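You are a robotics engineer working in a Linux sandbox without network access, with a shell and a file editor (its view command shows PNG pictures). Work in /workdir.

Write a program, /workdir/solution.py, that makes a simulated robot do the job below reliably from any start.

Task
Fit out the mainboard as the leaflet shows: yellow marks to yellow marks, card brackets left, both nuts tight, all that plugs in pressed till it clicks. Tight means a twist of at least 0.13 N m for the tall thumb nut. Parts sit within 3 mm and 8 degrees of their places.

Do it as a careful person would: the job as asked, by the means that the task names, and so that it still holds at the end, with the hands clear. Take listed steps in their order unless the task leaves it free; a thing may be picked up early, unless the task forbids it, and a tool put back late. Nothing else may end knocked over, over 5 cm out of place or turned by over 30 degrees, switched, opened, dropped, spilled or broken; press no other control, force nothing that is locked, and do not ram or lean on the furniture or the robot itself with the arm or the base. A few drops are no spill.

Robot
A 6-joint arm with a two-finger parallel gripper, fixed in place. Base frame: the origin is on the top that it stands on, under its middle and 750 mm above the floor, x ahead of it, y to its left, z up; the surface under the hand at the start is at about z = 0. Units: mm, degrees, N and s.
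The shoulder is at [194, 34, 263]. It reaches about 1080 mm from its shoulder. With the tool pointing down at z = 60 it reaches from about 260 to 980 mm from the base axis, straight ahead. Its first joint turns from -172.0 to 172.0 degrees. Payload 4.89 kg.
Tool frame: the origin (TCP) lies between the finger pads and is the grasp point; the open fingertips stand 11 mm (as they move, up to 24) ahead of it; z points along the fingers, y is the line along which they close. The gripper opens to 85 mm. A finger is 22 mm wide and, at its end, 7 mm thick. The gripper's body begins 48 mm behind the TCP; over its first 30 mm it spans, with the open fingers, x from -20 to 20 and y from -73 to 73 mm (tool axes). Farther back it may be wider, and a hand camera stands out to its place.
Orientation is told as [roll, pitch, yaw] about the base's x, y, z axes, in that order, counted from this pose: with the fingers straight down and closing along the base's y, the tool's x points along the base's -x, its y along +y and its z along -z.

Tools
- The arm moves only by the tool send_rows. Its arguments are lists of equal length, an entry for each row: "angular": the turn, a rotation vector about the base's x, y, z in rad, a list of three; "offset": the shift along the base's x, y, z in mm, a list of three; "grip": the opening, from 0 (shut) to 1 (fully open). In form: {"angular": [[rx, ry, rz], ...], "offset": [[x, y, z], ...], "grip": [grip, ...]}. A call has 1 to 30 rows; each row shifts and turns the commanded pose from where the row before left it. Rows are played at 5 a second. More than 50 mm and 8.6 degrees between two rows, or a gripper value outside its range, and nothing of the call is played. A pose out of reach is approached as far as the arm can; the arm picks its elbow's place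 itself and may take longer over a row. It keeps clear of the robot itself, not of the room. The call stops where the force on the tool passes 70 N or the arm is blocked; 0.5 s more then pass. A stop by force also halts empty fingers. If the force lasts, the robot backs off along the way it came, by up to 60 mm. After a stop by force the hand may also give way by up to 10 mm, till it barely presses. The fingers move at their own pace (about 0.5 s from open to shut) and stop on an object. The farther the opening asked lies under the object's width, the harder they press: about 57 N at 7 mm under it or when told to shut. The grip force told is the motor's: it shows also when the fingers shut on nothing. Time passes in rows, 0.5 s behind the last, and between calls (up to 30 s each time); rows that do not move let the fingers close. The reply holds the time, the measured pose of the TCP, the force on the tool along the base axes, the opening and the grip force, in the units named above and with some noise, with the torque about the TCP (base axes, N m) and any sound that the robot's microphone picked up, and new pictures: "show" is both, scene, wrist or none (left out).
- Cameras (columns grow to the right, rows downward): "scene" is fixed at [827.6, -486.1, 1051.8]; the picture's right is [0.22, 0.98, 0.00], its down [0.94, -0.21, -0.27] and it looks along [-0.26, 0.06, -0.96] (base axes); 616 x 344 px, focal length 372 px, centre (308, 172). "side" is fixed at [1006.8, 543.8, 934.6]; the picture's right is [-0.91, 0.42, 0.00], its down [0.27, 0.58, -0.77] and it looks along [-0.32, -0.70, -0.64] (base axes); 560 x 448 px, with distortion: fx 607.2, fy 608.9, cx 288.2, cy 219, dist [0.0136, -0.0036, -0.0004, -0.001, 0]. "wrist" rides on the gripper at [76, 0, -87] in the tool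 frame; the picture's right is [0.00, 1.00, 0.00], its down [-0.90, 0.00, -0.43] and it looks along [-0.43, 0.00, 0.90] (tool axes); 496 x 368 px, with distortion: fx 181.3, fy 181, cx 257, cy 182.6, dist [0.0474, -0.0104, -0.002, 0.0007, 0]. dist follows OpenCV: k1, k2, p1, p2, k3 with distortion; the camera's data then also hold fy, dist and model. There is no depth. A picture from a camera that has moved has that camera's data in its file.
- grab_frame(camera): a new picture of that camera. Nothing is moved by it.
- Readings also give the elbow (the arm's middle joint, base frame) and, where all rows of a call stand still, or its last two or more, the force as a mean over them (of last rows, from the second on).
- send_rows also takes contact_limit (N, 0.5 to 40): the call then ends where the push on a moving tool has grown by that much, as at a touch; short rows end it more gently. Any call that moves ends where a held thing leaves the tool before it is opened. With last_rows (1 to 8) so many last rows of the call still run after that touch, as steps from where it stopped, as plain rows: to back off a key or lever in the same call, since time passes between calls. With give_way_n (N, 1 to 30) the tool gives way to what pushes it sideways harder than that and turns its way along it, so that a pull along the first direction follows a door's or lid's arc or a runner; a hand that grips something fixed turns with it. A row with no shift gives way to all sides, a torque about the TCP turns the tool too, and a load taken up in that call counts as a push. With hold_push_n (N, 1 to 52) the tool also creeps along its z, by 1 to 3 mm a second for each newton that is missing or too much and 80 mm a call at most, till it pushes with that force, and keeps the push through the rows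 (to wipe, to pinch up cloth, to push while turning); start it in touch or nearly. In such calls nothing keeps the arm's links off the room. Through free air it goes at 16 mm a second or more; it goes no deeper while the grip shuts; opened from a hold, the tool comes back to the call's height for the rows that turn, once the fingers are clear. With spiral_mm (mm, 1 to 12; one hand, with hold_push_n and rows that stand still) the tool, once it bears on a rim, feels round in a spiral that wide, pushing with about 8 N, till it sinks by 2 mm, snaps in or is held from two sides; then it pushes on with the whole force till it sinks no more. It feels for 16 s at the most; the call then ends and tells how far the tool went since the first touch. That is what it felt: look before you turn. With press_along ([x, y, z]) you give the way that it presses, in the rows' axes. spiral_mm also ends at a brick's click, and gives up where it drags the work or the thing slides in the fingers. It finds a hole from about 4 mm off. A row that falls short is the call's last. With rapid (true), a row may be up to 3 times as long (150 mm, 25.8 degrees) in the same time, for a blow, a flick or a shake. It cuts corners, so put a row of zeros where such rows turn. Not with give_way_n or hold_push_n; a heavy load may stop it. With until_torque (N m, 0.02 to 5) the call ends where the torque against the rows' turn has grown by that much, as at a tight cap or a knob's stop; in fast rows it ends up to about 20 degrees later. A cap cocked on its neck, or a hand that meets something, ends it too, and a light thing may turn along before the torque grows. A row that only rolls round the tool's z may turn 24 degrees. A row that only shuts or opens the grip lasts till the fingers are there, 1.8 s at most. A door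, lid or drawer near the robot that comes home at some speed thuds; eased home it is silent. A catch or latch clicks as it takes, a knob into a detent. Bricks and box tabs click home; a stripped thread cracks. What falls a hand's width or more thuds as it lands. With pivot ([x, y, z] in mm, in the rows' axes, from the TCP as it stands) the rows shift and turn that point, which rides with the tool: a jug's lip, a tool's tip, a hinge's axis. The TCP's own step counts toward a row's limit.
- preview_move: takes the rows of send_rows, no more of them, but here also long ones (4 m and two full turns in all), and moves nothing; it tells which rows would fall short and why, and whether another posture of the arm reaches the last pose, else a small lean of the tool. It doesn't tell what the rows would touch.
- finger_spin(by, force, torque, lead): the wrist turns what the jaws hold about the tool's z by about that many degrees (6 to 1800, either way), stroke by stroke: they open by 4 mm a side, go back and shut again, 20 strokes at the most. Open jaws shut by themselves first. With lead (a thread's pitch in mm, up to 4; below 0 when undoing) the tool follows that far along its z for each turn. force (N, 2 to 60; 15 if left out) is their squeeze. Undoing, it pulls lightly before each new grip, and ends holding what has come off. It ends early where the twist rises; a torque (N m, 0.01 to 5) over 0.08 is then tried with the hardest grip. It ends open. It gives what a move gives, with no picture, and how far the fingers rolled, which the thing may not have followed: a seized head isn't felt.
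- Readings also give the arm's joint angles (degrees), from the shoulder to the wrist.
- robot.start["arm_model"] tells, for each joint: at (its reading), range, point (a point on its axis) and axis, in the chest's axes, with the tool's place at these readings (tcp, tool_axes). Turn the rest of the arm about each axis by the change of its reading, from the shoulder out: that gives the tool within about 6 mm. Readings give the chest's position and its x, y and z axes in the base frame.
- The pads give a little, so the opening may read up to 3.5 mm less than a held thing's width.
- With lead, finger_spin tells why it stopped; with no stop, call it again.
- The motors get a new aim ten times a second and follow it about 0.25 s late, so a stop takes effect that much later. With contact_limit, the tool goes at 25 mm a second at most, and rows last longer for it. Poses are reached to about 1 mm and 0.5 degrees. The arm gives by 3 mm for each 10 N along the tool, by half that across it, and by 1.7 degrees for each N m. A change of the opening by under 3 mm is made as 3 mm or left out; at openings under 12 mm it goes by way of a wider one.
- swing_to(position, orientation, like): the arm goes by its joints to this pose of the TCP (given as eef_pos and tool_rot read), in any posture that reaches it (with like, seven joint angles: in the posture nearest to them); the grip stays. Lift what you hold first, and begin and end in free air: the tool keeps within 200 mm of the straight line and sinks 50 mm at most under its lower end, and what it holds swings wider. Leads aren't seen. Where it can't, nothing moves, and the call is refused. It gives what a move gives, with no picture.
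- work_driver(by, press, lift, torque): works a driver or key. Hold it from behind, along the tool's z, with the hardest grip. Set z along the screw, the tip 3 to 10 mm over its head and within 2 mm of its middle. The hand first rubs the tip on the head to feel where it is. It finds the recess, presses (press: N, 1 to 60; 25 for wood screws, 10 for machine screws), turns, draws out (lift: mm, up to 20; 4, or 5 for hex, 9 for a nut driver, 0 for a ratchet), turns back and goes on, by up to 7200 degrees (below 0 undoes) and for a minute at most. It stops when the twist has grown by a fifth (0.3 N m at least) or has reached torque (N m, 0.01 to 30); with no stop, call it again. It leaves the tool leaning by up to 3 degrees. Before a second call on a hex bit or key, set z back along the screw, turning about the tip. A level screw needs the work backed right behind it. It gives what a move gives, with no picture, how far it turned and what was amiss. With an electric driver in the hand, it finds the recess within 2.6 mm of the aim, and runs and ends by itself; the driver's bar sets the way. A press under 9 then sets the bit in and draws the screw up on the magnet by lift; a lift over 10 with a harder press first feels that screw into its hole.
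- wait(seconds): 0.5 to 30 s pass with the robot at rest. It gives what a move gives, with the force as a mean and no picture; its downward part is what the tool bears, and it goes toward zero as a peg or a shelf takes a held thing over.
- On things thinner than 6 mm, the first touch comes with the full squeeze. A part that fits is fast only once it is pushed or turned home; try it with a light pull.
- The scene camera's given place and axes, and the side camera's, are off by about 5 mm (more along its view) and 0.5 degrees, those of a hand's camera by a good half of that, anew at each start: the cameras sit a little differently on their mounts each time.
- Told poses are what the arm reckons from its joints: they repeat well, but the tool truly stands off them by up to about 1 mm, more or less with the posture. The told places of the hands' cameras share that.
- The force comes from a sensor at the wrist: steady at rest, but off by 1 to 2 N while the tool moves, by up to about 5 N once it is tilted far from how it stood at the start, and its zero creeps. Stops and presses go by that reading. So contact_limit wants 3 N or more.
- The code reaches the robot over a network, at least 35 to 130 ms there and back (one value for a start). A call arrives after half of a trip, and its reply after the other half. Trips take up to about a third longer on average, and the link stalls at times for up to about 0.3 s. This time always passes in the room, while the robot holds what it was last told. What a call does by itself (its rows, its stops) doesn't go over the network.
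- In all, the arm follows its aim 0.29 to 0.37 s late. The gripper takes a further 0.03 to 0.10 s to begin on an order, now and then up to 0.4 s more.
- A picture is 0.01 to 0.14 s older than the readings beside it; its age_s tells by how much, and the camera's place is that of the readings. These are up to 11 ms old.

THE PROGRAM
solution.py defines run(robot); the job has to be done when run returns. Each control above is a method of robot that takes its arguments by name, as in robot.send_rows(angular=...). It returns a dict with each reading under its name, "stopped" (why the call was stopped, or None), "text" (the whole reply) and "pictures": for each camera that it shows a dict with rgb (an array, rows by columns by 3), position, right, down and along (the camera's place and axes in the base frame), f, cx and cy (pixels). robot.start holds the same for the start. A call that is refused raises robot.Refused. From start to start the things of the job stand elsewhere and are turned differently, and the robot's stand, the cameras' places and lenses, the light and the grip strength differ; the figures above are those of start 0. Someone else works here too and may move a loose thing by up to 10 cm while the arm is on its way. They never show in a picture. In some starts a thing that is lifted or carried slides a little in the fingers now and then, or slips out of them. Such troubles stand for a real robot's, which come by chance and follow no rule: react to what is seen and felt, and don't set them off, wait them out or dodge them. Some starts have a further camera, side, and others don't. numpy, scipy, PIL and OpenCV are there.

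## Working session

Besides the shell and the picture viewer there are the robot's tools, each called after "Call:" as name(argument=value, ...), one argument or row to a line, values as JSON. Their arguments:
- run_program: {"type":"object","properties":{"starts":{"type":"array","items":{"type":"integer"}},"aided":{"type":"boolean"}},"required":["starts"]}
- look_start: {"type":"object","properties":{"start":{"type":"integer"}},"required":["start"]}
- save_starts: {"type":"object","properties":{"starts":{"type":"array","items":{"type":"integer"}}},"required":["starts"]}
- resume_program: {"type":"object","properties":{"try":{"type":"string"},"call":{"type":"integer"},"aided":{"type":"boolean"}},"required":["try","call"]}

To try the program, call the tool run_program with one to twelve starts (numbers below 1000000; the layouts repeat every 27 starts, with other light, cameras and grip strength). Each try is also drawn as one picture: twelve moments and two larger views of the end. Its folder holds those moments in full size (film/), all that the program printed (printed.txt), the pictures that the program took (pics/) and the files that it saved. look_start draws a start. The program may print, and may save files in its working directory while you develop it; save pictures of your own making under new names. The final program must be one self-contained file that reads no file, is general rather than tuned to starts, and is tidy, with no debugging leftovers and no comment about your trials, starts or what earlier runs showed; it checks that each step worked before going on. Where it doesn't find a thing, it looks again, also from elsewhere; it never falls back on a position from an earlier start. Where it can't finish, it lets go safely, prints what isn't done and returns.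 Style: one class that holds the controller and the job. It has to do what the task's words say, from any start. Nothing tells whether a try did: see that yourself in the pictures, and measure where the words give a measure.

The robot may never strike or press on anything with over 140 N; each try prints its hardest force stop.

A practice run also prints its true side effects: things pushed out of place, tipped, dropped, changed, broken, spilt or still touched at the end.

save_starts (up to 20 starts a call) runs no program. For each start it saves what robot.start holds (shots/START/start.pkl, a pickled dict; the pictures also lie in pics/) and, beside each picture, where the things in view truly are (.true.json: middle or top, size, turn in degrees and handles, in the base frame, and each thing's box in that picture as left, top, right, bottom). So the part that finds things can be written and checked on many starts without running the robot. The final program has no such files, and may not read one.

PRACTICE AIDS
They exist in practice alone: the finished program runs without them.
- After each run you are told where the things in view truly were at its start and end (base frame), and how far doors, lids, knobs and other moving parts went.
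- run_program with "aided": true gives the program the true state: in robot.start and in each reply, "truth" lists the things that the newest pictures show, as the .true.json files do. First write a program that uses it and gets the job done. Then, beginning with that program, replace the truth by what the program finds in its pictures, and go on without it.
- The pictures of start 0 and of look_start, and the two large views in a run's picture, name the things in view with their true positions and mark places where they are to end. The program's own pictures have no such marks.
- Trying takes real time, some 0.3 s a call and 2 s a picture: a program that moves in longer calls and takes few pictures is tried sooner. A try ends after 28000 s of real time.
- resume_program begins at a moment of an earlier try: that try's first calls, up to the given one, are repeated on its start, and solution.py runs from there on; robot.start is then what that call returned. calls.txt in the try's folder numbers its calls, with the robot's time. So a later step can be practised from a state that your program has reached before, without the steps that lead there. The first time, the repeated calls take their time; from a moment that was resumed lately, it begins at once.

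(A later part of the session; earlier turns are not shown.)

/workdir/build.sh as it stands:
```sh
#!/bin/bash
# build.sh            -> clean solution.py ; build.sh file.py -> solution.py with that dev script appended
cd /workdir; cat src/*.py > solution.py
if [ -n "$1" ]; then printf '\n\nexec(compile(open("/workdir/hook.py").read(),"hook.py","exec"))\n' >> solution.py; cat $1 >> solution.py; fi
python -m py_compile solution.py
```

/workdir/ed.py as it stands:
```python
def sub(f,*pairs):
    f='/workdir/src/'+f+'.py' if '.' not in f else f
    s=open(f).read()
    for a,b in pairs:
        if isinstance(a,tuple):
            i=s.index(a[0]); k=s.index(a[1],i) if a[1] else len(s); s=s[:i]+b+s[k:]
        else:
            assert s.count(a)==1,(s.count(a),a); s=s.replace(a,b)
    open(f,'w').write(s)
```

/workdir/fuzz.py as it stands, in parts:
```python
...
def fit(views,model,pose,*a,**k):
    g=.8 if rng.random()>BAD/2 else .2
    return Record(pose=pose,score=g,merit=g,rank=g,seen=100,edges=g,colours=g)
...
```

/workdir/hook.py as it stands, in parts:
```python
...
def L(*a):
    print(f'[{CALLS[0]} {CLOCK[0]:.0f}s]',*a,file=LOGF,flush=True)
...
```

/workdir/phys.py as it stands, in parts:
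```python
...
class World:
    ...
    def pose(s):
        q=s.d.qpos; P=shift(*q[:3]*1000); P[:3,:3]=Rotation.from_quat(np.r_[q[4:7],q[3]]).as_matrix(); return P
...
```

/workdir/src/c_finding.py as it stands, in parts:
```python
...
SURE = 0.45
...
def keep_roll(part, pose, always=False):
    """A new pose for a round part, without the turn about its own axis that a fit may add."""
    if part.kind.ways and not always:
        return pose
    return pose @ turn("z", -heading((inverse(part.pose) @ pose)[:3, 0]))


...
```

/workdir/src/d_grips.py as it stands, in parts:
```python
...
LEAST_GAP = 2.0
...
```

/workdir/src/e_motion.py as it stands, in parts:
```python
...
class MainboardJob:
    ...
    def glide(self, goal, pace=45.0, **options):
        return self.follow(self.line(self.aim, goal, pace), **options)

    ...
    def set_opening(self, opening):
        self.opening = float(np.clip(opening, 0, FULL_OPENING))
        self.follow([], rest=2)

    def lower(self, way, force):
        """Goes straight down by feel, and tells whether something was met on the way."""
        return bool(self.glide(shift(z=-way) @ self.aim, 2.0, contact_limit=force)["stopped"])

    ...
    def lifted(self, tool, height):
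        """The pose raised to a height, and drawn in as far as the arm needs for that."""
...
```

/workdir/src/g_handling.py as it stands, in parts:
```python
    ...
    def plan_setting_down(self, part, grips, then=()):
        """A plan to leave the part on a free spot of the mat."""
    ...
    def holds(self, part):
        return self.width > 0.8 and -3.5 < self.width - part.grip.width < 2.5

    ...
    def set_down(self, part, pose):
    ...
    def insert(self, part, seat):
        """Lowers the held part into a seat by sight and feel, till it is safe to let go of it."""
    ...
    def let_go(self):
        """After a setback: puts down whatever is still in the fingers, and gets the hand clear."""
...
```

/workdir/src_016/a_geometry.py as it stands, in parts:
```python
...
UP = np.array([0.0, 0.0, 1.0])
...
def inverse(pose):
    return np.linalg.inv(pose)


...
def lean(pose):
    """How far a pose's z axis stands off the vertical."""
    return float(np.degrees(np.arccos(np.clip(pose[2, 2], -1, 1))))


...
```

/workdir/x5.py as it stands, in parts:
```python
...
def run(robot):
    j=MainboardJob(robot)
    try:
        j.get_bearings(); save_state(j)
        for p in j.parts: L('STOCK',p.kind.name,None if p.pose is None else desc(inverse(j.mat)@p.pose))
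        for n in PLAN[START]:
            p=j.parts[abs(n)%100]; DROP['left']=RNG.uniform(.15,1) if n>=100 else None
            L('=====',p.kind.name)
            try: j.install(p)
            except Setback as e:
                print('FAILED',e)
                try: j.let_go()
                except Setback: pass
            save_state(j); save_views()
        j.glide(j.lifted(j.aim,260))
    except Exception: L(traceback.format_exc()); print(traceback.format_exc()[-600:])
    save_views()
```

```bash
cd /workdir; cat src/f_seeing.py
```

```text
    # ------------------------------------------------------------ looking

    def look_from(self, tool):
        """A picture from the hand camera, with the tool at rest at a pose."""
        view = make_view(self.travel(tool, show="wrist")["pictures"]["wrist"], self.gain)
        view.told, view.tool = view.pose, self.tool
        view.pose = view.told @ self.mount
        view.blockers = [Record(model=hand(round(self.width)), pose=self.tool)]
        return view

    def look_at(self, point, height, slant=0.0, yaw=None, sideways=0.0):
        """Looks at a point from a height above it, slanting that far off the vertical."""
        yaw = heading(-self.tool[:3, 0]) if yaw is None else yaw
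        slants = {tilt: np.clip(slant, tilt - 8, tilt + 34) for tilt in (0, 12, -12, 24, -24, 36)}
        choices = [(abs(swing) / 60 + abs(tilt) / 10 + rise / 25 + abs(slants[tilt] - slant) / 4,
                    swing, tilt, rise)
                   for swing in range(-180, 180, 30) for tilt in slants for rise in (0, 25, 50, 100)]
        for _, swing, tilt, rise in sorted(choices):
            tool, aside = aimed(yaw + swing, tilt), np.tan(np.radians(slants[tilt]))
            eye = point + (height + rise) * carry(turn("z", yaw + swing), (-aside, sideways, 1))
            tool[:3, 3] = eye - carry(tool, CAMERA_SPOT)
            if self.room_for(tool, self.opening) > 14:
                return self.look_from(tool)
        raise Setback("no place to look from")

    def others(self, part=None):
        """Everything but the part that may stand in the way of a look."""
        return [thing for thing in self.fixtures + self.parts
                if thing is not part and thing.pose is not None and thing.model is not LEAFLET_SPACE]

    def furnish(self, mat):
        self.mat = mat
        self.fixtures = ([Record(model=LEAFLET_SPACE, pose=mat @ LEAFLET_FOOT), self.board]
                         + [Record(model=model, pose=mat) for model in [MAT] + HOLDERS])

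    def set_board(self, pose):
        self.board.pose = pose
        for part in self.parts:
            if part.seat is not None:
                part.pose = pose @ part.seat

    def find_mat(self):
        """Finds the mat roughly with the fixed camera, or else by looking all round."""
        self.glide(self.lifted(self.tool, 380))
        view = make_view(self.robot.start["pictures"]["scene"])
        for bearing in (0, -45, 45, 90, None):
            found = match(view, BENCH, UP * MAT_THICKNESS, 950, 12)
            if found.score > 0.55:
                return self.furnish(found.pose)
            if bearing is not None:
                view = self.look_from(turn("z", bearing) @ shift(560, 0, 480) @ aimed(180, -25))
        raise Setback("the mat was not found")

    def find_board(self):
        """Finds the holders and the board from high up, and takes the mat's blue as a colour gauge."""
        for x, y in ((0, -40), (150, -120), (-150, 0)):
            view = self.look_at(carry(self.mat, (x, y, 0)), 450, 10, heading(-self.mat[:3, 1]))
            colours = sample(view.image, project(view, carry(self.mat, lattice(1, 0.04) * MAT.half + MAT.middle)))
            ranked = colours[np.argsort((colours[:, 0] - colours[:, 2]) / (colours.sum(1) + 30))]
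            gain = COLOURS["mat"] / np.median(ranked[:len(ranked) // 3], 0)
            self.gain, view.image = self.gain * gain, np.float32(view.image * gain)
            turns = [turn("z", yaw) for yaw in (0, -1.5, 1.5)]
            doubt = [4, 4, 0.01, 0.01, 0.01, 1]
            slabs = search([view], SLABS, [self.mat @ t for t in turns], lattice(40, 3), doubt)
            rough = match(view, BOARD, carry(slabs.pose, UP * CARD_LEVEL), 160, 4).pose
            turns += [turn("z", yaw) @ t for yaw in (90, 180, 270) for t in turns]
            board = search([view], BOARD, [rough @ t for t in turns], lattice(14, 2), doubt)
            if min(slabs.merit, board.merit) > 0.3:
                self.set_board(board.pose)
                return self.furnish(slabs.pose)
        raise Setback("the board was not found")

    def feel_level(self):
        """Touches a bare spot of the board to learn how high everything lies."""
        spot = carry(self.board.pose, (0, -80, fingertip(0)))
        self.opening = 0.0
        self.travel(shift(*spot + 14 * UP) @ aimed(heading(-self.tool[:3, 0])))
        if not self.lower(22, 4):
            raise Setback("the board was not felt")
        error = shift(z=self.tool[2, 3] - spot[2])
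        self.glide(shift(z=40) @ self.aim)
        self.board.pose = error @ self.board.pose
        self.furnish(error @ self.mat)

    def survey(self, aside=0.0):
        """Pictures of the whole mat, from a height that clears all that may be on it."""
        self.opening = FULL_OPENING
        return [self.look_at(carry(self.mat, (x + aside, y + aside, 0)), 250, 0, heading(-self.mat[:3, 1]))
                for number, x in enumerate((470, 290, 110, -120, -330))
                for y in (125, -65, -255)[::1 if number % 2 else -1]]

    def picture_board(self):
        """Keeps two pictures of the board as it is, to tell later what has fallen on it."""
        self.opening, middle = FULL_OPENING, self.board.pose[:3, 3]
        self.board_pictures = [
            self.look_at(middle + x * self.mat[:3, 0], 240, 14, heading(-self.mat[:3, 1])) for x in (55, -55)]

    def board_changes(self):
        return [mark_changes(self.look_from(before.tool), before, self.board.pose[2, 3])
                for before in self.board_pictures]

    def get_bearings(self):
        self.find_mat()
        self.find_board()
        self.feel_level()
        self.opening = FULL_OPENING
        middle = self.board.pose[:3, 3]
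        around = [self.look_at(middle, 165, 12, heading(self.mat[:3, 0]) - yaw)
                  for yaw in (0, 90, 180, 270)]
        views = self.survey()
        found = calibrate(around + nearest(views, middle, 4), self.board.pose)
        if found.score < 0.4:
            raise Setback("the hand camera could not be calibrated")
        self.mount, self.board.pose = found.mount, found.pose
        for view in around + views:
            view.pose = view.told @ self.mount
        self.furnish(fit_edges(views, SLABS, self.mat, [4, 4, 0.01, 0.01, 0.01, 1], (5, 3, 2)).pose)
        self.parts = [Record(kind=kind, model=kind.model, pose=self.mat @ home if kind.homes else None,
                             seat=None, last_seen=None, pressed=False, shoves=0, searches=0, duds=[], fumbles=[])
                      for kind in LEAFLET_ORDER for home in kind.homes or kind.seats]
        self.take_stock(views, [part for part in self.parts if part.pose is None])

    def take_stock(self, views, wanted):
        """Checks that the loose parts lie where expected; looks for those that don't, and the wanted."""
        loose = wanted + [part for part in self.parts if part.seat is None and part.pose is not None]
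        for part in loose:
            if part.pose is not None and (near := nearest(views, centre(part), 3)):
                fit = search(near, part.model, [part.pose], lattice(6, 1.5), [2, 2, 0.5, 0.5, 0.5, 3],
                             self.others(part))
                part.pose = keep_roll(part, fit.pose) if fit.merit > SURE else None
        for kind in sorted(LEAFLET_ORDER, key=lambda kind: -kind.model.radius):
            if lost := [part for part in loose if part.kind is kind and part.pose is None]:
                self.look_for(lost, views)

    def find_again(self, part):
        """Looks for a part that has gone astray: on the board, where it was last seen, and all over."""
        self.opening = FULL_OPENING
        self.look_for([part], self.board_changes())
        if part.pose is None and part.last_seen is not None:
            ground = carry(part.last_seen, part.model.middle) * (1, 1, 0) + UP * self.mat[2, 3]
            views = [self.look_at(ground, 215, slant, sideways=sideways)
                     for slant, sideways in ((-8, 0.3), (22, 0.3), (22, -0.3), (-8, -0.3))]
            self.look_for([part], views)
        if part.pose is None:
            self.take_stock(self.survey(SURVEY_OFFSETS[part.searches]), [part])
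        if part.pose is None:
            part.searches += 1
            raise Setback("it was not found")

    def look_for(self, lost, views):
        """Searches the views for parts of one kind, and looks closely at what seems to be one.

        First come the kind's own places, then the spots that show something unknown. Parts that
        lean askew are looked for last. A doubtful find is taken only if there is no better one.
        """
        kind, others = lost[0].kind, self.others()
        model, reach = kind.model, min(4 + 0.4 * kind.model.radius, 24)
        if "new" not in views[0].cache:
            spots = odd_spots(views, self.mat, others, model.radius)
        elif not (spots := new_spots(views, self.board.pose, model.radius)):
            return
        spots = sorted((spot for spot in spots if nearest(views, spot[1], 1)),
                       key=lambda spot: 3 * self.doubt(lost[0], spot[1]) - spot[0])

        def trials(askew):
            for spot in [] if askew else self.vacant(self.places(kind)):
                yield spot[:3, 3], [spot @ spin for spin in spins(kind)[:kind.ways or 1]], lattice(5, 1)
            for _, spot in spots[:3 if askew else 14]:
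                shifts = lattice(reach, 2 + askew * model.radius / 30,
                                 self.levels(spot, reach + model.radius / 2))
                yield spot, [resting_on(model, pose, spot) for pose in lying_poses(kind, askew)], shifts

        doubtful = []
        for askew in (False, True):
            fits = []
            for spot, poses, shifts in trials(askew):
                near = nearest(views, spot + UP * model.half[2], 3)
                if near and sum(fit.merit > SURE + 0.15 for fit in fits) < len(lost):
                    fit = search(near, model, poses, shifts, LOOSE, others, 6, askew)
                    fit.merit -= self.doubt(lost[0], spot) + 0.1 * (not self.rests(kind, fit.pose))
                    fits.append(fit)
            for fit in sorted(fits, key=lambda fit: -fit.merit)[:len(lost) + 1]:
                if lost and fit.merit > SURE - 0.2 and (merit := self.inspect(lost[-1], fit.pose)):
                    merit -= self.doubt(lost[-1], centre(lost[-1]))
                    if merit > SURE + 0.03:
                        lost.pop()
                    else:
                        doubtful.append(Record(merit=merit, pose=lost[-1].pose))
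                        lost[-1].pose = None
        for fit in sorted(doubtful, key=lambda fit: -fit.merit):
            if lost and fit.merit > SURE - 0.08 and self.rests(kind, fit.pose):
                lost.pop().pose = fit.pose

    def doubt(self, part, point):
        """What speaks against a lost part being at a point: the way there, and vain tries."""
        way = 0 if part.last_seen is None else length((point - part.last_seen[:3, 3])[:2])
        vain = sum(length((point - dud)[:2]) < 12 for dud in part.duds)
        return min(max(way - 60, 0) / 1000, 0.08) + 0.06 * vain

    def places(self, kind):
        """Where parts of a kind are kept or belong."""
        return [self.mat @ home for home in kind.homes] + [self.board.pose @ seat for seat in kind.seats]

    def vacant(self, places):
        """Those of the places where no part is."""
        taken = [part.pose[:3, 3] for part in self.parts if part.pose is not None]
        return [spot for spot in places if all(length(spot[:3, 3] - other) > 2.5 for other in taken)]

    def levels(self, spot, reach):
        """The heights over a spot at which there is something for a part to lie on."""
        heights = np.arange(-8, 80, 1.0)
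        columns = spot + lattice(reach, reach / 8)[:, None] + heights[:, None] * UP
        solid = self.gaps(columns.reshape(-1, 3), reach=1).reshape(-1, len(heights)) < 0.5
        tops = np.where(solid, heights, heights[0]).max(1)
        found = []
        while len(tops) and len(found) < 4:
            values, counts = np.unique(tops, return_counts=True)
            found.append(values[counts.argmax()])
            tops = tops[np.abs(tops - found[-1]) > 3.5]
        return found

    def rests(self, kind, pose, skip=None):
        """Whether a part would neither hover nor stick in anything."""
        if any(self.overlaps(kind.model, pose, part) for part in self.parts if part is not skip):
            return False
        if lean(pose) < 12 and any(length(pose[:2, 3] - spot[:2, 3]) < 4 for spot in self.places(kind)):
            return True
        points = carry(pose, kind.model.skin)
        return self.gaps(points + 3.5 * UP, skip).min() > -1.8 and self.gaps(points, skip).min() < 3.5

    def overlaps(self, model, pose, part):
        return (part.pose is not None and part is not self.held
                and length(centre(part) - carry(pose, model.middle)) < model.radius + part.model.radius
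                and parting(model, part.model, inverse(pose) @ part.pose) < -3.6)

    def examine(self, part, pose, known):
        """The best fit of a part near a pose, in close pictures from three sides."""
        part.pose, kind, model = pose, part.kind, part.model
        middle = centre(part)
        self.opening = FULL_OPENING
        views = [self.look_at(middle, 135 + model.radius / 2, slant, sideways=sideways)
                 for slant, sideways in ((0, 0.45), (28, 0), (0, -0.45))]
        if np.abs(carry(inverse(self.board.pose), middle)[:2]).max() < BOARD.half[0]:
            views += self.board_changes()
        others = self.others(part)
        poses = [pose] if known else [pose @ spin for spin in lookalikes(kind)]
        fit = search(views, model, poses, lattice(4, 1, (-2, 0, 2)), LOOSE, others, len(poses))
        if known and kind.play:
            fit.pose = keep_roll(part, fit.pose, True)
        foot, step = middle * (1, 1, 0) + UP * carry(pose, model.corners)[:, 2].min(), 2 + model.radius / 40
        for askew in (False, True):
            if fit.merit < SURE + 0.12 or not known and not askew and lean(fit.pose) > 135:
                poses = [shift(*middle) @ lying if askew else resting_on(model, lying, foot)
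                         for lying in lying_poses(kind, askew)]
                shifts = lattice(3 * step, step, step * np.arange(-2, 3)) if askew else lattice(
                    10, 1.5, (-3, 0, 3))
                other = search(views, model, poses, shifts, LOOSE, others, 6, askew)
                if other.rank > fit.rank + 0.03:
                    fit, known = other, False
        return Record(**vars(fit), views=views, known=known, moved=length(carry(fit.pose, model.middle) - middle))

    def inspect(self, part, pose, known=False):
        """Looks closely at where a part seems to lie, and tells how sure it is there (0: it isn't).

        known: it was put there, so that its turn about its own axis is no question.
        """
        kind, fit = part.kind, self.examine(part, pose, known)
        if fit.moved > 12 and fit.merit > SURE - 0.1:
            fit = self.examine(part, fit.pose, False)
        twin = any(self.overlaps(kind.model, fit.pose, other) for other in self.parts
                   if other.kind is kind and other is not part)
        if twin or fit.merit < (SURE - 0.03 if self.rests(kind, fit.pose, part) else SURE + 0.2):
            part.pose = None
            return 0.0
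        part.pose = plus_side_up(fit.views, fit.pose) if kind is CELL else upright(kind, fit.pose)
        if kind.play and not fit.known and lean(part.pose) < 15:
            self.look_under(part, fit.views)
        return fit.merit

    def look_under(self, part, views):
        """Finds from low down how the plug under a standing round part is turned."""
        first = heading(-self.tool[:3, 0])
        low = [self.look_at(part.pose[:3, 3], 58, 66, first + yaw) for yaw in (-60, 0, 60)]
        poses = [part.pose @ turn("z", roll) for roll in range(0, 180, 12)]
        part.pose = search(views + low, part.model, poses, lattice(0, 1), [1, 1, 1, 2, 2, 8],
                           self.others(part), len(poses)).pose

    def board_in(self, view):
        """Where the board lies as one picture shows it, which cancels that picture's own error."""
        parts = [part for part in self.parts if part.pose is not None]
        doubt = [1.5, 1.5, 0.3, 0.1, 0.1, 0.4]
        fit = fit_edges([view], BOARD, self.board.pose, doubt, (4, 2, 1.5), parts)
        if fit.score < 0.5:
            wider = search([view], BOARD, [self.board.pose], lattice(26, 1.5), doubt, parts)
            fit = wider if wider.score > fit.score + 0.1 else fit
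        if fit.score < 0.4:
            self.find_board()
            raise Setback("the board has been moved")
        self.set_board(place(*fit.pose[:2, 3], self.board.pose[2, 3], heading(fit.pose[:3, 0])))
        return fit.pose

    def look_in_hand(self, tool, slack):
        """Measures, from a pose, how the held part sits in the fingers, and returns the view."""
        part, view = self.held, self.look_from(tool)
        part.pose = self.tool @ part.in_hand
        fit = fit_in_hand(view, part.model, part.pose, carry(self.tool, part.pivot), slack,
                          self.others(part))
        part.pose = keep_roll(part, fit.pose, bool(part.kind.play))
        part.in_hand = inverse(self.tool) @ part.pose
        return view

    def sits(self, part, seat):
        """Looks whether a part is in the seat that it was put in."""
        self.opening = FULL_OPENING
        view = self.look_at(centre(part), 130 + part.model.radius / 2, 15)
        goal = self.board_in(view) @ seat
        fit = search([view], part.model, [goal], lattice(3, 0.75), [1.5, 1.5, 0.5, 2, 2, 3],
                     self.others(part))
        if fit.score > 0.45 and is_at(part.kind, fit.pose, goal, 1.2, 3):
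            return True
        return self.inspect(part, goal, known=True) > 0 and is_at(part.kind, part.pose, goal, 2, 5)
```

```bash
cd /workdir; cat src/e_motion.py; cat hook.py
```

```text
# ---------------------------------------------------------------- the controller and the job

COMPLIANCE = 0.3
SQUEEZE = 9.0
THREAD_PITCH = 0.8
NUT_TORQUE = 0.2
LEVEL_WITHIN = 0.8
EASY_REACH = 720.0
ATTEMPTS = 25
SURVEY_OFFSETS = (0, 45, -45)


class Setback(Exception):
    """A step did not go as planned."""


class MainboardJob:
    """Drives the arm, keeps track of what lies where, and works through the leaflet."""

    def __init__(self, robot):
        self.robot = robot
        self.base = np.add(robot.start["chest position"], robot.start["arm_model"]["point"][0])
        self.opening = FULL_OPENING
        self.mount = np.eye(4)
        self.gain = np.ones(3)
        self.mat = shift(z=MAT_THICKNESS)
        self.board = Record(model=BOARD, pose=None)
        self.board_pictures = []
        self.fixtures = []
        self.parts = []
        self.held = None
        self.clicked = False
        self.halfway = {}
        self.note(robot.start)
        self.aim, self.tare = self.tool, self.force

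    # ------------------------------------------------------------ moving

    def note(self, reading):
        self.tool = shift(*reading["eef_pos"]) @ turn("xyz", reading["tool_rot"]) @ aimed(0)
        self.width = reading["grip_width"]
        self.force = np.array(reading["wrist_force"])
        self.clicked |= any(sound in str(reading.get("heard")) for sound in ("snap", "click"))
        return reading

    def follow(self, poses, rest=0, show="none", **options):
        """Sends the tool through the poses, a row for each, and ends at the first stop.

        The arm misses each aim by a little. Its aim is reckoned from the rows sent and drawn only
        slowly toward the readings, so that one miss is not added to the next.
        """
        poses = [self.aim] + list(poses)
        steps = [difference(a, b) for a, b in zip(poses, poses[1:])] + [np.zeros(6)] * rest
        for first in range(0, len(steps), 30):
            rows = np.array(steps[first:first + 30])
            reading = self.note(self.robot.send_rows(
                angular=np.radians(rows[:, 3:]).tolist(), offset=rows[:, :3].tolist(),
                grip=[self.opening / FULL_OPENING] * len(rows),
                show=show if first + 30 >= len(steps) else "none", **options))
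            if reading["stopped"]:
                break
        miss = difference(poses[-1], self.tool)
        astray = reading["stopped"] or length(miss[:3]) > 1.3 or length(miss[3:]) > 1
        self.aim = self.tool if astray else nudged(poses[-1], 0.3 * miss)
        if "leant on" in reading["text"] and poses[-1][2, 3] < poses[0][2, 3]:
            raise Setback("the arm touched something")
        return reading

    def line(self, start, end, pace=45.0, behind=0.0):
        """Poses on the way from start to end, turning the way round that the last joint allows.

        What goes in a straight line is the point that far behind the TCP.
        """
        first, last = posture(self.base, start), posture(self.base, end)
        spin = np.r_[np.zeros(5), (last.swing - last.roll) - (first.swing - first.roll)]
        start, end = start @ shift(z=-behind), end @ shift(z=-behind)
        rest = difference(start, nudged(end, -spin))
        for count in counting(int(max(length(rest[:3]) / pace, abs(spin[5]) / 8.2)) + 1):
            poses = [nudged(nudged(start, rest * k / count), spin * k / count) @ shift(z=behind)
                     for k in range(count + 1)]
            rows = np.array([difference(a, b) for a, b in zip(poses, poses[1:])])
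            if length(rows[:, :3]).max() <= pace and length(rows[:, 3:]).max() <= 8.2:
                return poses[1:]

    def glide(self, goal, pace=45.0, **options):
        return self.follow(self.line(self.aim, goal, pace), **options)

    def move(self, poses, **options):
        """Follows poses on which nothing should stop the arm."""
        reading = self.follow(poses, **options)
        if reading["stopped"]:
            raise Setback(reading["stopped"])
        return reading

    def set_opening(self, opening):
        self.opening = float(np.clip(opening, 0, FULL_OPENING))
        self.follow([], rest=2)

    def lower(self, way, force):
        """Goes straight down by feel, and tells whether something was met on the way."""
        return bool(self.glide(shift(z=-way) @ self.aim, 2.0, contact_limit=force)["stopped"])

    def push(self, force, rows=5, **options):
        """Presses straight down with a force, and then eases off."""
        self.follow([], rest=rows, hold_push_n=float(np.clip(force + self.tare[2], 1, 52)),
                    press_along=[0, 0, -1], **options)
        if (load := self.force[2] - self.tare[2]) > 3:
            self.aim = shift(z=-COMPLIANCE * load) @ self.tool
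            self.glide(self.tool)

    def obstacles(self, skip):
        return [thing for thing in self.fixtures + self.parts
                if thing is not skip and thing is not self.held and thing.pose is not None]

    def gaps(self, points, skip=None, reach=30.0):
        """The distance from each point to the table or to the nearest thing on it."""
        least = points[:, 2] - (self.mat[2, 3] - MAT_THICKNESS)
        for thing in self.obstacles(skip):
            local, model = carry(inverse(thing.pose), points), thing.model
            near = (np.abs(local - model.middle) < model.half + reach).all(1)
            if near.any():
                least[near] = np.minimum(least[near], distance(model.solids, local[near]))
        return least

    def room_for(self, tool, opening, skip=None, spare=13, reach=18.0):
        """The clearance of hand and arm with the tool at a pose, if the arm can get there."""
        arm, gripper = posture(self.base, tool), hand(round(opening))
        if arm.spare < spare:
            return -np.inf
        corners = carry(inverse(tool), np.vstack(
            [carry(thing.pose, thing.model.corners) for thing in self.obstacles(skip)] + [1e4 * UP]))
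        corners = corners[(np.abs(corners - gripper.middle) < gripper.half + (55, reach, reach)).all(1)]
        return min(self.gaps(carry(tool, gripper.skin), skip, reach).min(),
                   distance(gripper.bulk, corners).min(initial=np.inf),
                   (self.gaps(arm.spine, reach=arm.girth.max() + reach) - arm.girth).min())

    def is_open(self, path):
        """Whether the hand, with what it holds, passes along the poses well clear of everything."""
        for tool in path:
            if self.room_for(tool, self.opening, spare=4) < 12:
                return False
            if self.held:
                load = carry(tool @ self.held.in_hand, self.held.model.skin)
                if self.gaps(load, reach=13).min() < 12:
                    return False
        return True

    def travel(self, goal, show="none"):
        """Goes up, over and down to a pose in free air, no higher than it has to."""
        start, pace = self.aim, 30 if self.held else 45
        if self.is_open(self.line(start, goal, 15, HAND_LENGTH)):
            return self.move(self.line(start, goal, pace, HAND_LENGTH), rest=1, show=show)
        for height in max(start[2, 3], goal[2, 3]) + np.r_[0, 15, 30, 50, 80, 120, 170, 230, 300]:
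            first, last = self.lifted(start, height), self.lifted(goal, height)
            if self.is_open([first] + self.line(first, last, 15, HAND_LENGTH)):
                return self.move(self.line(start, first, pace) + [first]
                                 + self.line(first, last, pace, HAND_LENGTH) + [last]
                                 + self.line(last, goal, pace), rest=1, show=show)
        raise Setback("no free way there")

    def lifted(self, tool, height):
        """The pose raised to a height, and drawn in as far as the arm needs for that."""
        raised = shift(z=height - tool[2, 3]) @ tool
        inward = unit((self.base - tool[:3, 3]) * (1, 1, 0))
        for way in range(0, 200, 10):
            if posture(self.base, shift(*inward * way) @ raised).spare > 8:
                return shift(*inward * way) @ raised
        return raised

    def way_out(self, tool, opening):
        """How the open fingers get clear from a pose: upward, or else back along the tool."""
        ways = []
        for axis in (UP, -tool[:3, 2]):
            path = [backed_off(tool, axis, share * HOVER) for share in (0.1, 0.25, 0.5, 0.75, 1)]
            ways.append(Record(end=path[-1], room=min(
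                self.room_for(pose, opening, spare=4, reach=6) for pose in path)))
            if ways[0].room > 1.9:
                break
        return max(ways, key=lambda way: way.room)
# dev only: records views, logs fits and stops, keeps the job's state for resuming
import pickle, time, json, os, traceback
VIEWS=[]; T0=time.time(); LOGF=open('log.txt','w'); CALLS=[0]; CLOCK=[0]; JOB=[None]
def L(*a):
    print(f'[{CALLS[0]} {CLOCK[0]:.0f}s]',*a,file=LOGF,flush=True)
def desc(T): return f"{np.round(T[:3,3],2)} yaw {heading(T[:3,0]):.1f} lean {lean(T):.1f}"
def dd(a,b): return np.round(difference(a,b),2).tolist()
np.set_printoptions(suppress=True,linewidth=200)
def mname(m): return ([k.name for k in LEAFLET_ORDER if k.model is m]+['board' if m is BOARD else 'other'])[0]
def rel():
    j=JOB[0]; P=getattr(j,'_place',None)
    if P is None or not j.held: return ''
    d=difference(P,j.tool@j.held.in_hand); return f'REL {d[:3].round(2)} {d[3:].round(1)}'
class Spy:
    def __init__(s,r): s.r=r; s.start=r.start; s.Refused=r.Refused; s.truth=r.start.get('truth')
    def __getattr__(s,n):
        def call(**k):
            CALLS[0]+=1
            try: r=getattr(s.r,n)(**k)
            except s.Refused as e: L('REFUSED',n,e); raise
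            CLOCK[0]=r.get('clock',0)
            o={a:b for a,b in k.items() if a not in('angular','offset','grip','show','press_along')}
            extra={a:b for a,b in r.items() if a not in s.start and a not in('stopped','text','pictures','truth')}
            if 'eef_pos' in r and (o or r.get('stopped') or extra):
                JOB[0].note(r); L('  ',n if n!='send_rows' else '',o,'->',r.get('stopped'),rel() or r['eef_pos'],'F',r['wrist_force'],'T',r['ft_torque'],'w',r['grip_width'],extra or '')
                if n=='finger_spin': L(r['text'][:600].replace('\n',' | '))
            if r.get('truth'): s.truth=r['truth']
            s.last=r
            return r
        return call
_look=MainboardJob.look_from
def _hooked(self,tool):
    v=_look(self,tool); VIEWS.append(dict(tag=getattr(self,'tag',''),told=v.told,pose=v.pose,tool=v.tool,width=self.width,focal=v.focal,centre=v.centre,distortion=v.distortion,image=cv2.imencode('.png',np.clip(v.image,0,255).astype(np.uint8))[1],call=CALLS[0],poses=[p.pose for p in self.parts],board=self.board.pose,mat=self.mat,truth=self.robot.truth)); v.number=len(VIEWS)-1
    return v
MainboardJob.look_from=_hooked
FITS=[]; DEPTH=[0]
_search,_fit=search,fit_edges
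def _logfit(w,views,model,start,f):
    ns=[getattr(v,'number',-1) for v in views]; FITS.append(dict(kind=mname(model),views=ns,pose=f.pose,start=start,score=f.score,merit=getattr(f,'merit',None),who=w))
    L('    ',w,len(FITS)-1,mname(model),'v',ns[:4],f'score {f.score:.2f} seen {f.seen:.0f}',f'merit {f.merit:.2f} e{f.edges:.2f} c{f.colours:.2f}' if hasattr(f,'merit') else '',dd(start@shift(*model.middle),f.pose@shift(*model.middle)),f'lean {lean(f.pose):.1f}')
def search(views,model,poses,*a,**k):
    DEPTH[0]+=1
    try: f=_search(views,model,poses,*a,**k)
    finally: DEPTH[0]-=1
    if not DEPTH[0]: _logfit('search',views,model,poses[0],f)
    return f
def fit_edges(views,model,pose,*a,**k):
    f=_fit(views,model,pose,*a,**k)
    if not DEPTH[0]: _logfit('fit',views,model,pose,f)
    return f
_cal=calibrate
def calibrate(*a):
    DEPTH[0]+=1; c=_cal(*a); DEPTH[0]-=1; L('calibrated',round(c.score,2),dd(np.eye(4),c.mount),desc(c.pose)); return c
def _trace(name,show,after=None):
    f=getattr(MainboardJob,name)
    def g(self,*a,**k):
        if show: L('>',name,show(self,*a,**k))
        r=f(self,*a,**k)
        if after: L('<',name,after(self,r,*a,**k))
        return r
    setattr(MainboardJob,name,g)
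def tru(j,p):
    t=[t for t in j.robot.truth or [] if t['name']==p.kind.name]
    if not t or p.pose is None: return ''
    t=min(t,key=lambda t:length(t['centre']-centre(p))); return f"TRUE-EST {(t['centre']-centre(p)).round(1)} tilt {t['tilt']} yaw {t['yaw']} (est {heading(p.pose[:3,0]):.0f})"
def _ins(j,p,seat): j._place=j.board.pose@seat; return ''
def _rel(j): s=rel(); j._place=None; return s+f' w {j.width}'
_trace('pick',lambda j,p,g:f'{p.kind.name} at {carry(inverse(j.mat),centre(p)).round(1)} lean {lean(p.pose):.0f} tilt {180-lean(p.pose@g.pose):.0f} {"ROUGH " if g.rough else ""}w {g.width:.1f} area {len(pad_contact(p.model,g.pose,g.width))/4:.0f} room {g.room:.1f}',lambda j,r,p,g:f'w {j.width} of {g.width} {tru(j,p)}')
_trace('set_down',lambda j,p,P:f'at {carry(inverse(j.mat),P[:3,3]).round(1)} lean {lean(P):.0f} w {j.width}')
_trace('mount_part',lambda j,p,s:f'tilt {180-lean(j.board.pose@s@inverse(p.in_hand)):.0f} w {j.width} seat {s[:2,3]} spin {heading(s[:3,0]):.0f}')
_trace('insert',_ins); _trace('release',_rel); _trace('press_home',lambda j,p:f'seat z {p.pose[2,3]:.2f} top+tip {p.pose[2,3]+p.model.corners[:,2].max()+fingertip(0):.2f}',lambda j,r,p:f'height {r:.2f} clicked {j.clicked}')
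_trace('line_up',None,lambda j,r,p,g:rel()); _trace('let_go',lambda j:f'held {j.held and j.held.kind.name} w {j.width}'); _trace('find_again',lambda j,p:p.kind.name)
_trace('sits',None,lambda j,r,p,s:f'{r} clicked {j.clicked} {tru(j,p)}'); _trace('is_caught',None,lambda j,r:r); _trace('tighten',None,lambda j,r,*a:r)
_trace('inspect',lambda j,p,P,known=False:f'{p.kind.name} at {carry(inverse(j.mat)@P,p.model.middle).round(1)} lean {lean(P):.0f} known {known}',lambda j,r,p,*a,**k:f'{r:.2f} '+(f'lean {lean(p.pose):.0f} '+tru(j,p) if r else ''))
_trace('shove',lambda j,p:p.kind.name); _trace('make_sure',None,lambda j,r,p,*a:f'HOME {tru(j,p)}'); _trace('look_under',lambda j,*a:'')
_trace('plan_for',None,lambda j,r,p:f'cpu {time.process_time():.0f}')
_fih=fit_in_hand
def fit_in_hand(view,model,pose,*a,**k):
    DEPTH[0]+=1
    try: f=_fih(view,model,pose,*a,**k)
    finally: DEPTH[0]-=1
    _logfit('inhand',[view],model,pose,f); return f
_psu=plus_side_up
def plus_side_up(views,pose):
    r=_psu(views,pose); L('plus side up',lean(r)<90); return r
_init=Setback.__init__
def _sb(self,*a): L('SETBACK',*a); _init(self,*a)
Setback.__init__=_sb
_ji=MainboardJob.__init__
def _jinit(self,robot): JOB[0]=self; _ji(self,Spy(robot))
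MainboardJob.__init__=_jinit
def save_state(j):
    d={k:v for k,v in j.__dict__.items() if k not in('robot','parts','fixtures','board','held','tool','width','force','board_pictures')}
    d['_parts']=[{k:v for k,v in p.__dict__.items() if k not in('kind','model')}|{'name':p.kind.name} for p in j.parts]; d['_board']=j.board.pose
    d['_held']=[k for k,p in enumerate(j.parts) if p is j.held]
    os.makedirs('states',exist_ok=True); pickle.dump(d,open(f'states/{CALLS[0]}.pkl','wb')); L('STATE',CALLS[0],f'wall {time.time()-T0:.0f}s cpu {time.process_time():.0f}s')
def load_state(j,f):
    d=pickle.load(open(f,'rb')); K={k.name:k for k in LEAFLET_ORDER}; CALLS[0]=int(os.path.basename(f)[:-4])
    j.parts=[Record(kind=K[p['name']],model=K[p['name']].model,**{k:v for k,v in p.items() if k!='name'}) for p in d.pop('_parts')]; j.board.pose=d.pop('_board')
    for k in d.pop('_held'): j.held=j.parts[k]
    j.__dict__.update(d); j.furnish(j.mat)
def save_views(extra=None):
    pickle.dump(dict(views=VIEWS,extra=extra,fits=FITS),open('views.pkl','wb'))
```

```bash
cd /workdir; cat > tmp/e1.py <<'E'
import sys; sys.path.insert(0,'/workdir')
from ed import sub
sub('g_handling',
(('    def let_go(self):','    # ------------------------------------------------------------ the job'),
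'''    def let_go(self):
        """After a setback: puts down whatever is still in the fingers, and gets the hand clear."""
        part = self.held
        if part and self.holds(part):
            self.glide(self.lifted(self.aim, self.aim[2, 3] + 20), 10)
            part.pose = self.tool @ part.in_hand
            top = UP if lean(part.pose) < 30 else part.pose[2, :3]
            grip = Record(**vars(part.grip) | dict(pose=inverse(part.in_hand), top=top))
            with suppress(Setback, self.robot.Refused):
                if plan := self.plan_setting_down(part, [grip]):
                    self.set_down(part, plan.goal.pose)
        if self.held:
            if self.holds(part):
                with suppress(Setback):
                    self.lower(200, 4)
            self.set_opening(max(part.grip.opening, self.width + 2 * LEAST_GAP))
            self.held, part.pose, part.last_seen = None, None, self.tool @ part.in_hand
        self.glide(self.lifted(self.aim, max(self.aim[2, 3], self.mat[2, 3] + 130)), 20)

'''))
sub('f_seeing',
('''                part.pose = keep_roll(part, fit.pose) if fit.merit > SURE else None
''','''                part.last_seen = part.pose
                part.pose = keep_roll(part, fit.pose) if fit.merit > SURE else None
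'''))
E
python tmp/e1.py
python - <<'E'
import re
p='/workdir/hook.py'; s=open(p).read()
s=s.replace("class Spy:","WALL=[100*60]\nclass Stop(BaseException): pass\nclass Spy:")
s=s.replace("            CALLS[0]+=1\n","            CALLS[0]+=1\n            if time.time()-T0>WALL[0]: raise Stop()\n")
open(p,'w').write(s)
for f in ('x4.py','x5.py'):
    s=open('/workdir/'+f).read()
    s=s.replace("    except Exception: L(traceback","    except Stop: print('WALL LIMIT')\n    except Exception: L(traceback")
    open('/workdir/'+f,'w').write(s)
E
cat fuzz.py; cat src/d_grips.py
```

```text
"fuzz.py SURVEY SEED: whole job on a kinematic stand-in with random outcomes, to shake out plain errors"
import t11, dev, traceback, faulthandler, os
faulthandler.dump_traceback_later(int(os.environ.get("TO",380)),exit=True)
from dev import *
rng=np.random.default_rng(int(sys.argv[2])); BAD=float(sys.argv[3]) if len(sys.argv)>3 else .15
j=t11.scene(SURVEYS[int(sys.argv[1])]); start=j.robot.start
class Refused(Exception): pass
class Fake:
    Refused=Refused
    def __init__(s): s.start=start; s.o={k:v for k,v in start.items() if k!='pictures'}; s.T=j.tool.copy(); s.calls=0; s.rows=0; s.w=85
    def out(s,show='none',**k):
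        R=s.T@inverse(aimed(0)); r=dict(s.o,eef_pos=s.T[:3,3].tolist(),tool_rot=Rotation.from_matrix(R[:3,:3]).as_euler('xyz',degrees=True).tolist(),grip_width=s.w,stopped=None,pictures={}); r.update(k)
        if show=='wrist':
            p=dict(start['pictures']['wrist']); p['position']=carry(s.T,CAMERA_SPOT)
            for n,a in (('right',(0,1,0)),('down',(-.9,0,-.43)),('along',(-.43,0,.9))): p[n]=s.T[:3,:3]@unit(np.array(a,float))
            r['pictures']={'wrist':p}
        return r
    def send_rows(s,angular,offset,grip,show='none',**k):
        assert 1<=len(grip)<=30; s.calls+=1; stopped=None; extra={}
        n=len(grip)
        if 'contact_limit' in k and k['contact_limit']!=6 and rng.random()>BAD/2: n=max(n-2,1); stopped='stopped: the force changed'
        if k.get('contact_limit')==6 and rng.random()<BAD/2: n=max(n-3,1); stopped='stopped: the force changed'
        if j.held and rng.random()<BAD/20: stopped='the held thing left the tool'; s.lost=True
        for a,o in list(zip(angular,offset))[:n]:
            assert np.linalg.norm(o)<=50 and np.degrees(np.linalg.norm(a))<8.6,(a,o)
            s.T=nudged(s.T,np.r_[o,np.degrees(a)]); s.rows+=1
        assert 0<=grip[-1]<=1
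        s.w=grip[-1]*85
        f=sys._getframe(2)
        if f.f_code.co_name=='set_opening' and f.f_back.f_code.co_name=='pick': s.lost=rng.random()<BAD/2; s.hw=f.f_back.f_locals['grip'].width
        if s.w<getattr(s,'hw',0) and not s.lost and (j.held or f.f_back.f_code.co_name=='pick'): s.w=s.hw-1
        if 'hold_push_n' in k and 'spiral_mm' not in k and rng.random()>BAD*3: extra['heard']='snap'
        return s.out(show,stopped=stopped,**extra)
    def finger_spin(s,**k): s.w=30; return s.out(stopped='torque' if rng.random()<.5 else None,**{'fingers rolled':900})
j.robot=Fake()
def fit(views,model,pose,*a,**k):
    g=.8 if rng.random()>BAD/2 else .2
    return Record(pose=pose,score=g,merit=g,rank=g,seen=100,edges=g,colours=g)
G=dev.__dict__; G['fit_edges']=fit; G['fit_in_hand']=fit; G['search']=lambda v,m,poses,*a,**k:fit(v,m,poses[0])
G['plus_side_up']=lambda v,p:p
j.find_board=lambda:None
_ins=MainboardJob.inspect
def look_for(lost,views):
    for p in lost:
        p.pose=j.mat; sp=j.free_spots(p)[0][1]; P=[resting_on(p.model,q,sp) for q in lying_poses(p.kind)]; _ins(j,p,P[rng.integers(len(P))])
j.look_for=look_for
si=Setback.__init__
def sb(s,*a): print('(',*a,')',end=' ',flush=True); si(s,*a)
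Setback.__init__=sb
for p in j.parts:
    t=time.time(); print(p.kind.name,end=': ')
    try: j.install(p)
    except Setback: pass
    print(f'calls {j.robot.calls} rows {j.robot.rows} {time.time()-t:.0f}s',flush=True)


# ---------------------------------------------------------------- grips

FINGER_GAP = 4.0
LEAST_GAP = 2.0
HOVER = 35.0
STEEPEST = 56.0
TOPPLE = 15.0


def finger_corners(width):
    return np.array([(11 * side, 0, fingertip(width)) for side in PAIR])


def pad_contact(model, grip, width):
    """Where the less covered pad lies on the part, as points in the tool's axes, four to a mm2."""
    x, z = np.meshgrid(np.arange(-10.75, 11, 0.5), fingertip(width) - np.arange(0.25, 24, 0.5))
    pads = [np.stack([x, np.full(x.shape, side * (width / 2 - 0.6)), z], -1) for side in PAIR]
    return min((pad[distance(model.solids, carry(grip, pad)) < 0] for pad in pads), key=len)


def spins(kind):
    """The turns about its own axis in which a part fits."""
    return [turn("z", yaw) for yaw in np.arange(0, 360, 360 / (kind.ways or 12))]


def lookalikes(kind):
    """The turns of a part, in its own axes, after which it looks much the same but isn't."""
    bulk = shift(*max(kind.model.solids, key=lambda solid: solid.half.prod()).middle)
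    if kind.bladed:
        turns = [np.eye(4)] + [turn(axis, 180) for axis in "xyz"]
    else:
        turns = [turn("z", yaw) for yaw in np.arange(0, 360 / (kind.ways or 360), 15 if kind.play else 90)]
    return [bulk @ spin @ inverse(bulk) for spin in turns]


def pinch_frames(kind, up):
    """Frames on a part whose y axis the fingers may close along, each with the width there."""
    for axis, width, *middle in kind.pinches:
        base = {"x": turn("z", 90), "y": np.eye(4), "z": turn("x", 90), None: turn("z", heading(up))}
        for yaw in range(0, 360, 180 if axis else 15):
            frame = shift(*middle) @ base[axis] @ turn("z", yaw)
            if abs(frame[:3, 1] @ up) < (0.75 if axis else 0.3):
                yield frame, width


def tops(kind, frame, up, purpose):
    """The part's axes that may point up once it has been moved with a pinch.

    To mount or to stand it, that is its own z axis. To lay it, it is turned about the closing line
    onto a side; a thin part is then left leaning, to fall the right way up.
    """
    if purpose != "lay":
        return [UP]
    faces = [side * frame[:3, axis] for side in PAIR for axis in (0, 2)]
    leaning = np.tan(np.radians(TOPPLE)) * (kind.model.half[2] < 2.5)
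    return [unit(face + leaning * UP) for face in faces if abs(face[2]) < 0.5 and face @ up < 0.8]


def pinches(kind, up, purpose):
    """Tool poses, in a part's axes, that suit both how it lies and how it is to be put down.

    Each comes with the part's axis that will then point up. The fingers lean about their closing
    line, and their corners keep off the ground at both ends of the move. A part is best mounted
    with the fingers upright, and not seen end on by the camera.
    """
    corners, mounting = kind.model.corners, purpose == "mount"
    steepest = 90.5 if kind.model.radius > 60 and kind.bladed else STEEPEST
    most = steepest if not mounting else STEEPEST if kind.bladed else 1 if kind is NUT else 28
    for frame, width in pinch_frames(kind, up):
        aside = length(frame[:3, 3] - kind.model.middle)
        for top in tops(kind, frame, up, purpose):
            floor = (corners @ top).min() + (1 if purpose == "stand" and not kind.flips else -3)
            for tilt in range(-180, 180, 3):
                pose = frame @ aimed(0, tilt) @ shift(z=12 - fingertip(width))
                first, last = np.degrees(np.arccos(np.clip(-pose[:3, 2] @ np.c_[up, top], -1, 1)))
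                if first > steepest or last > most:
                    continue
                for axis, level in ((top, kind.reach if mounting else floor),
                                    (up, (corners @ up).min() + (-3 if kind.bladed else min(1, kind.reach)))):
                    low = (carry(pose, finger_corners(width)) @ axis).min()
                    pose = backed_off(pose, axis, max(level - low, 0))
                end_on = max(unit(carry(pose, CAMERA_SPOT) - kind.model.middle)[2] - 0.86, 0)
                cost = (first / 40) ** 2 + (last / 40) ** 2 + (last / 6 + 30 * end_on) * mounting + aside / 20
                yield Record(pose=pose, width=width, top=top, merit=-cost, rough=False)


def backed_off(tool, axis, height):
    """A tool pose raised along an axis, with no shift along its closing line."""
    way = unit(axis - (axis @ tool[:3, 1]) * tool[:3, 1])
    return shift(*way * height / (way @ axis)) @ tool


def closing_lines(kind, up):
    """Directions across a part, in its axes, that are level enough to close the fingers along."""
    step = 30 if kind.pinches[0][0] is None else 90
    axes = [UP] + [turn("z", yaw)[:3, 0] for yaw in range(0, 180, step)]
    lines = []
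    for line in axes + [unit(axis - up * (axis @ up)) for axis in axes if abs(axis @ up) < 0.95]:
        if abs(line @ up) < 0.75 and all(abs(line @ other) < 0.995 for other in lines):
            lines.append(line)
    return lines


def clamps(kind, up):
    """Rough grips on a part that lies askew or hemmed in, across whatever comes between the pads.

    They serve only to take it to open ground, where it is put down on the face that is lowest.
    """
    faces = sorted([*np.eye(3), *-np.eye(3)], key=lambda face: -face @ up)[:2]
    for line, tilt in product(closing_lines(kind, up), range(-45, 46, 15)):
        down = unit(line * (line @ up) - up)
        frame = np.eye(4)
        frame[:3, :3] = np.c_[np.cross(line, down), line, down]
        frame = frame @ turn("y", tilt)
        top = next((face for face in faces if face @ frame[:3, 2] < -0.6), up)
        local = kind.dense @ frame[:3, :3]
        for x in np.arange(local[:, 0].min() - 6, local[:, 0].max() + 7, 3 + kind.model.radius / 12):
            slab = local[np.abs(local[:, 0] - x) < 11]
            for tip in slab[:, 2].min() + np.r_[np.geomspace(2, 26, 9), np.clip(np.ptp(slab[:, 2]) - 0.6, 2, 30)]:
                pad = slab[slab[:, 2] < tip]
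                low, high = pad[:, 1].min(), pad[:, 1].max()
                one, other = pad[pad[:, 1] < low + 0.5, ::2], pad[pad[:, 1] > high - 0.5, ::2]
                bite = tip - max(one[:, 1].min(), other[:, 1].min())
                skew = length(np.maximum(np.maximum(one.min(0) - other.max(0),
                                                    other.min(0) - one.max(0)), 0)) / (high - low + 1)
                if bite > 1.5 and skew < 0.45 and 1.3 < high - low < FULL_OPENING - 6:
                    pose = frame @ shift(x, (low + high) / 2, tip - fingertip(high - low))
                    aside = length(np.cross(pose[:3, 3] - kind.model.middle, up))
                    merit = (1.5 * np.log(min(bite, 10)) + 0.5 * np.log(min(np.ptp(pad[:, 0]), 15) + 1)
                             - 6 * skew - aside / 25 - 4 * (1 + frame[:3, 2] @ up))
                    for flip in (0, 180):
                        yield Record(pose=pose @ turn("z", flip), width=high - low, top=top,
                                     merit=merit, rough=True)


def pushers(points, yaw):
    """Poses of the shut fingers just behind a cloud of points, to push it toward yaw."""
    local = carry(turn("z", -yaw), points)
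    low, high = local.min(0), local.max(0)
    for share, height in product((0.5, 0.3, 0.7, 0.1, 0.9), np.linspace(low[2] + 1, high[2] - 2.5, 5)):
        aside = low[1] + share * (high[1] - low[1])
        met = local[(np.abs(local[:, 1] - aside) < 7) & (local[:, 2] > height + 1.5)]
        for tilt, swing in product((0, 20, -20, 40, -40), range(0, 360, 90)) if len(met) else ():
            tip = shift(met[:, 0].min() - 15, aside, height + 11 * abs(np.sin(np.radians(tilt))))
            yield turn("z", yaw) @ tip @ aimed(swing, tilt) @ shift(z=-fingertip(0))
```

```bash
cd /workdir; ./build.sh; cat t11.py | head -30; sed -i "s/stopped=None,pictures={})/stopped=None,pictures={},text='')/" fuzz.py; export OMP_NUM_THREADS=1; (TO=280 timeout 300 python fuzz.py 0 1 0.15 > tmp/fz1.txt 2>&1 &) ; TO=280 timeout 300 python fuzz.py 3 2 0.3 > tmp/fz2.txt 2>&1; sleep 5; cut -c1-260 tmp/fz1.txt; cut -c1-260 tmp/fz2.txt
```

```text
from dev import *
CAL=pickle.load(open('cal.pkl','rb'))
def scene(d):
    V,x=load(d); mount,B,M=CAL[d]; j=MainboardJob(Record(start=x['start'])); j.board.pose=B; j.furnish(M)
    for kind in LEAFLET_ORDER: j.parts += [Record(kind=kind, model=kind.model, pose=None, seat=None, searches=0, last_seen=None, pressed=False, shoves=0, duds=[], fumbles=[]) for _ in kind.seats]
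    for p,P in zip(j.parts,pickle.load(open(f'tmp/{d}.pkl','rb'))): p.pose=P
    return j
def chain(j,p):
    o=f'  {p.kind.name[:7]} L{lean(p.pose):.0f}'
    for k in range(5):
        t=time.time()
        try: plan=j.plan_for(p)
        except Setback: o+=' NONE'; break
        w='M' if plan.goal.seat is not None else f'S{lean(plan.goal.pose):.0f}'
        a,b=p.pose@plan.grip.pose,plan.goal.pose@plan.grip.pose; g=plan.grip
        o+=f' {w}[{180-lean(a):.0f}>{180-lean(b):.0f} r{j.room_around(a,g,p):.1f},{j.room_around(b,g,p):.1f} a{len(pad_contact(p.model,g.pose,g.width))/4:.0f} {time.time()-t:.0f}s]'
        j.tool=b; p.pose=plan.goal.pose
        if w=='M': p.seat=plan.goal.seat; p.pose=j.board.pose@p.seat; break
        if w!='H':
            if p.model.half[2]<2.5: p.pose=place(*centre(p),heading(p.pose[:3,0]))
            p.pose=shift(z=j.mat[2,3]-carry(p.pose,p.model.corners)[:,2].min())@p.pose
    return o
if __name__=='__main__':
  for d in [SURVEYS[int(k)] for k in sys.argv[1:]]:
    j=scene(d); print(d); t0=time.time()
    for p in j.parts:
        if p.pose is not None: print(chain(j,p),end=';',flush=True)
    print(round(time.time()-t0))
processor: calls 15 rows 85 1s
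spacer: calls 27 rows 156 10s
spacer: calls 44 rows 282 13s
socket frame: calls 56 rows 378 2s
heat sink: calls 78 rows 548 2s
thumb nut: calls 102 rows 724 3s
thumb nut: calls 127 rows 900 3s
fan: calls 141 rows 983 2s
memory stick: calls 158 rows 1119 6s
memory stick: calls 177 rows 1252 5s
memory stick: calls 189 rows 1344 4s
memory stick: ( the grip has the wrong width ) Setback with the memory stick: the grip has the wrong width.
calls 287 rows 1942 149s
coin cell: ( the grip has the wrong width ) Setback with the coin cell: the grip has the wrong width.
( it is not home ) Setback with the coin cell: it is not home.
calls 321 rows 2176 41s
chipset cooler: calls 334 rows 2259 1s
boot stick: ( the fingers met something ) Setback with the boot stick: the fingers met something.
( the grip has the wrong width ) Setback with the boot stick: the grip has the wrong width.
( it is not where it was ) Setback with the boot stick: it is not where it was.
calls 378 rows 2544 8s
power switch: calls 414 rows 2848 5s
beeper: calls 439 rows 3052 11s
graphics card: calls 451 rows 3141 2s
sound card: calls 470 rows 3282 3s
network card: calls 484 rows 3374 3s
processor: calls 15 rows 85 1s
spacer: calls 27 rows 174 9s
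spacer: ( the fingers met something ) Setback with the spacer: the fingers met something.
calls 47 rows 311 40s
socket frame: calls 59 rows 394 2s
heat sink: calls 71 rows 464 2s
thumb nut: ( the fingers met something ) Setback with the thumb nut: the fingers met something.
( the fingers met something ) Setback with the thumb nut: the fingers met something.
( the grip has the wrong width ) Setback with the thumb nut: the grip has the wrong width.
( it is not where it was ) Setback with the thumb nut: it is not where it was.
calls 128 rows 781 10s
thumb nut: ( the grip has the wrong width ) Setback with the thumb nut: the grip has the wrong width.
( the fingers met something ) Setback with the thumb nut: the fingers met something.
calls 173 rows 1083 4s
fan: calls 195 rows 1208 2s
memory stick: calls 207 rows 1277 4s
memory stick: ( it is not home ) Setback with the memory stick: it is not home.
( the held thing left the tool ) Setback with the memory stick: the held thing left the tool.
( it is not home ) Setback with the memory stick: it is not home.
( it is not home ) Setback with the memory stick: it is not home.
( the grip has the wrong width ) Setback with the memory stick: the grip has the wrong width.
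( the grip has the wrong width ) Timeout (0:04:40)!
Thread 0x00007fdd88749780 (most recent call first):
  File "/workdir/solution.py", line 1324 in gaps
  File "/workdir/solution.py", line 1855 in <genexpr>
  File "/workdir/solution.py", line 1784 in best_plan
  File "/workdir/solution.py", line 1857 in plan_setting_down
  File "/workdir/solution.py", line 1874 in plan_for
  File "/workdir/solution.py", line 2172 in advance
  File "/workdir/solution.py", line 2185 in install
  File "/workdir/fuzz.py", line 52 in <module>
```

```bash
cd /workdir; pkill -f fuzz.py; ./build.sh x4.py && rm -rf src_018 && cp -r src src_018; tail -20 solution.py; ls runs | tail -5
```

```text
exec(compile(open("/workdir/hook.py").read(),"hook.py","exec"))
ATTEMPTS=6
def run(robot):
    j=MainboardJob(robot)
    try:
        j.get_bearings(); save_state(j)
        for p in j.parts: L('STOCK',p.kind.name,None if p.pose is None else desc(inverse(j.mat)@p.pose))
        for p in j.parts:
            L('=====',p.kind.name)
            try: j.install(p)
            except Setback as e:
                print('FAILED',e)
                try: j.let_go()
                except Setback: pass
            save_state(j); save_views()
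        j.glide(j.lifted(j.aim,260))
    except Stop: print('WALL LIMIT')
    except Exception: L(traceback.format_exc()); print(traceback.format_exc()[-600:])
    save_views()
016_start11
016_start15
016_start4
016_start8
017_start8
```

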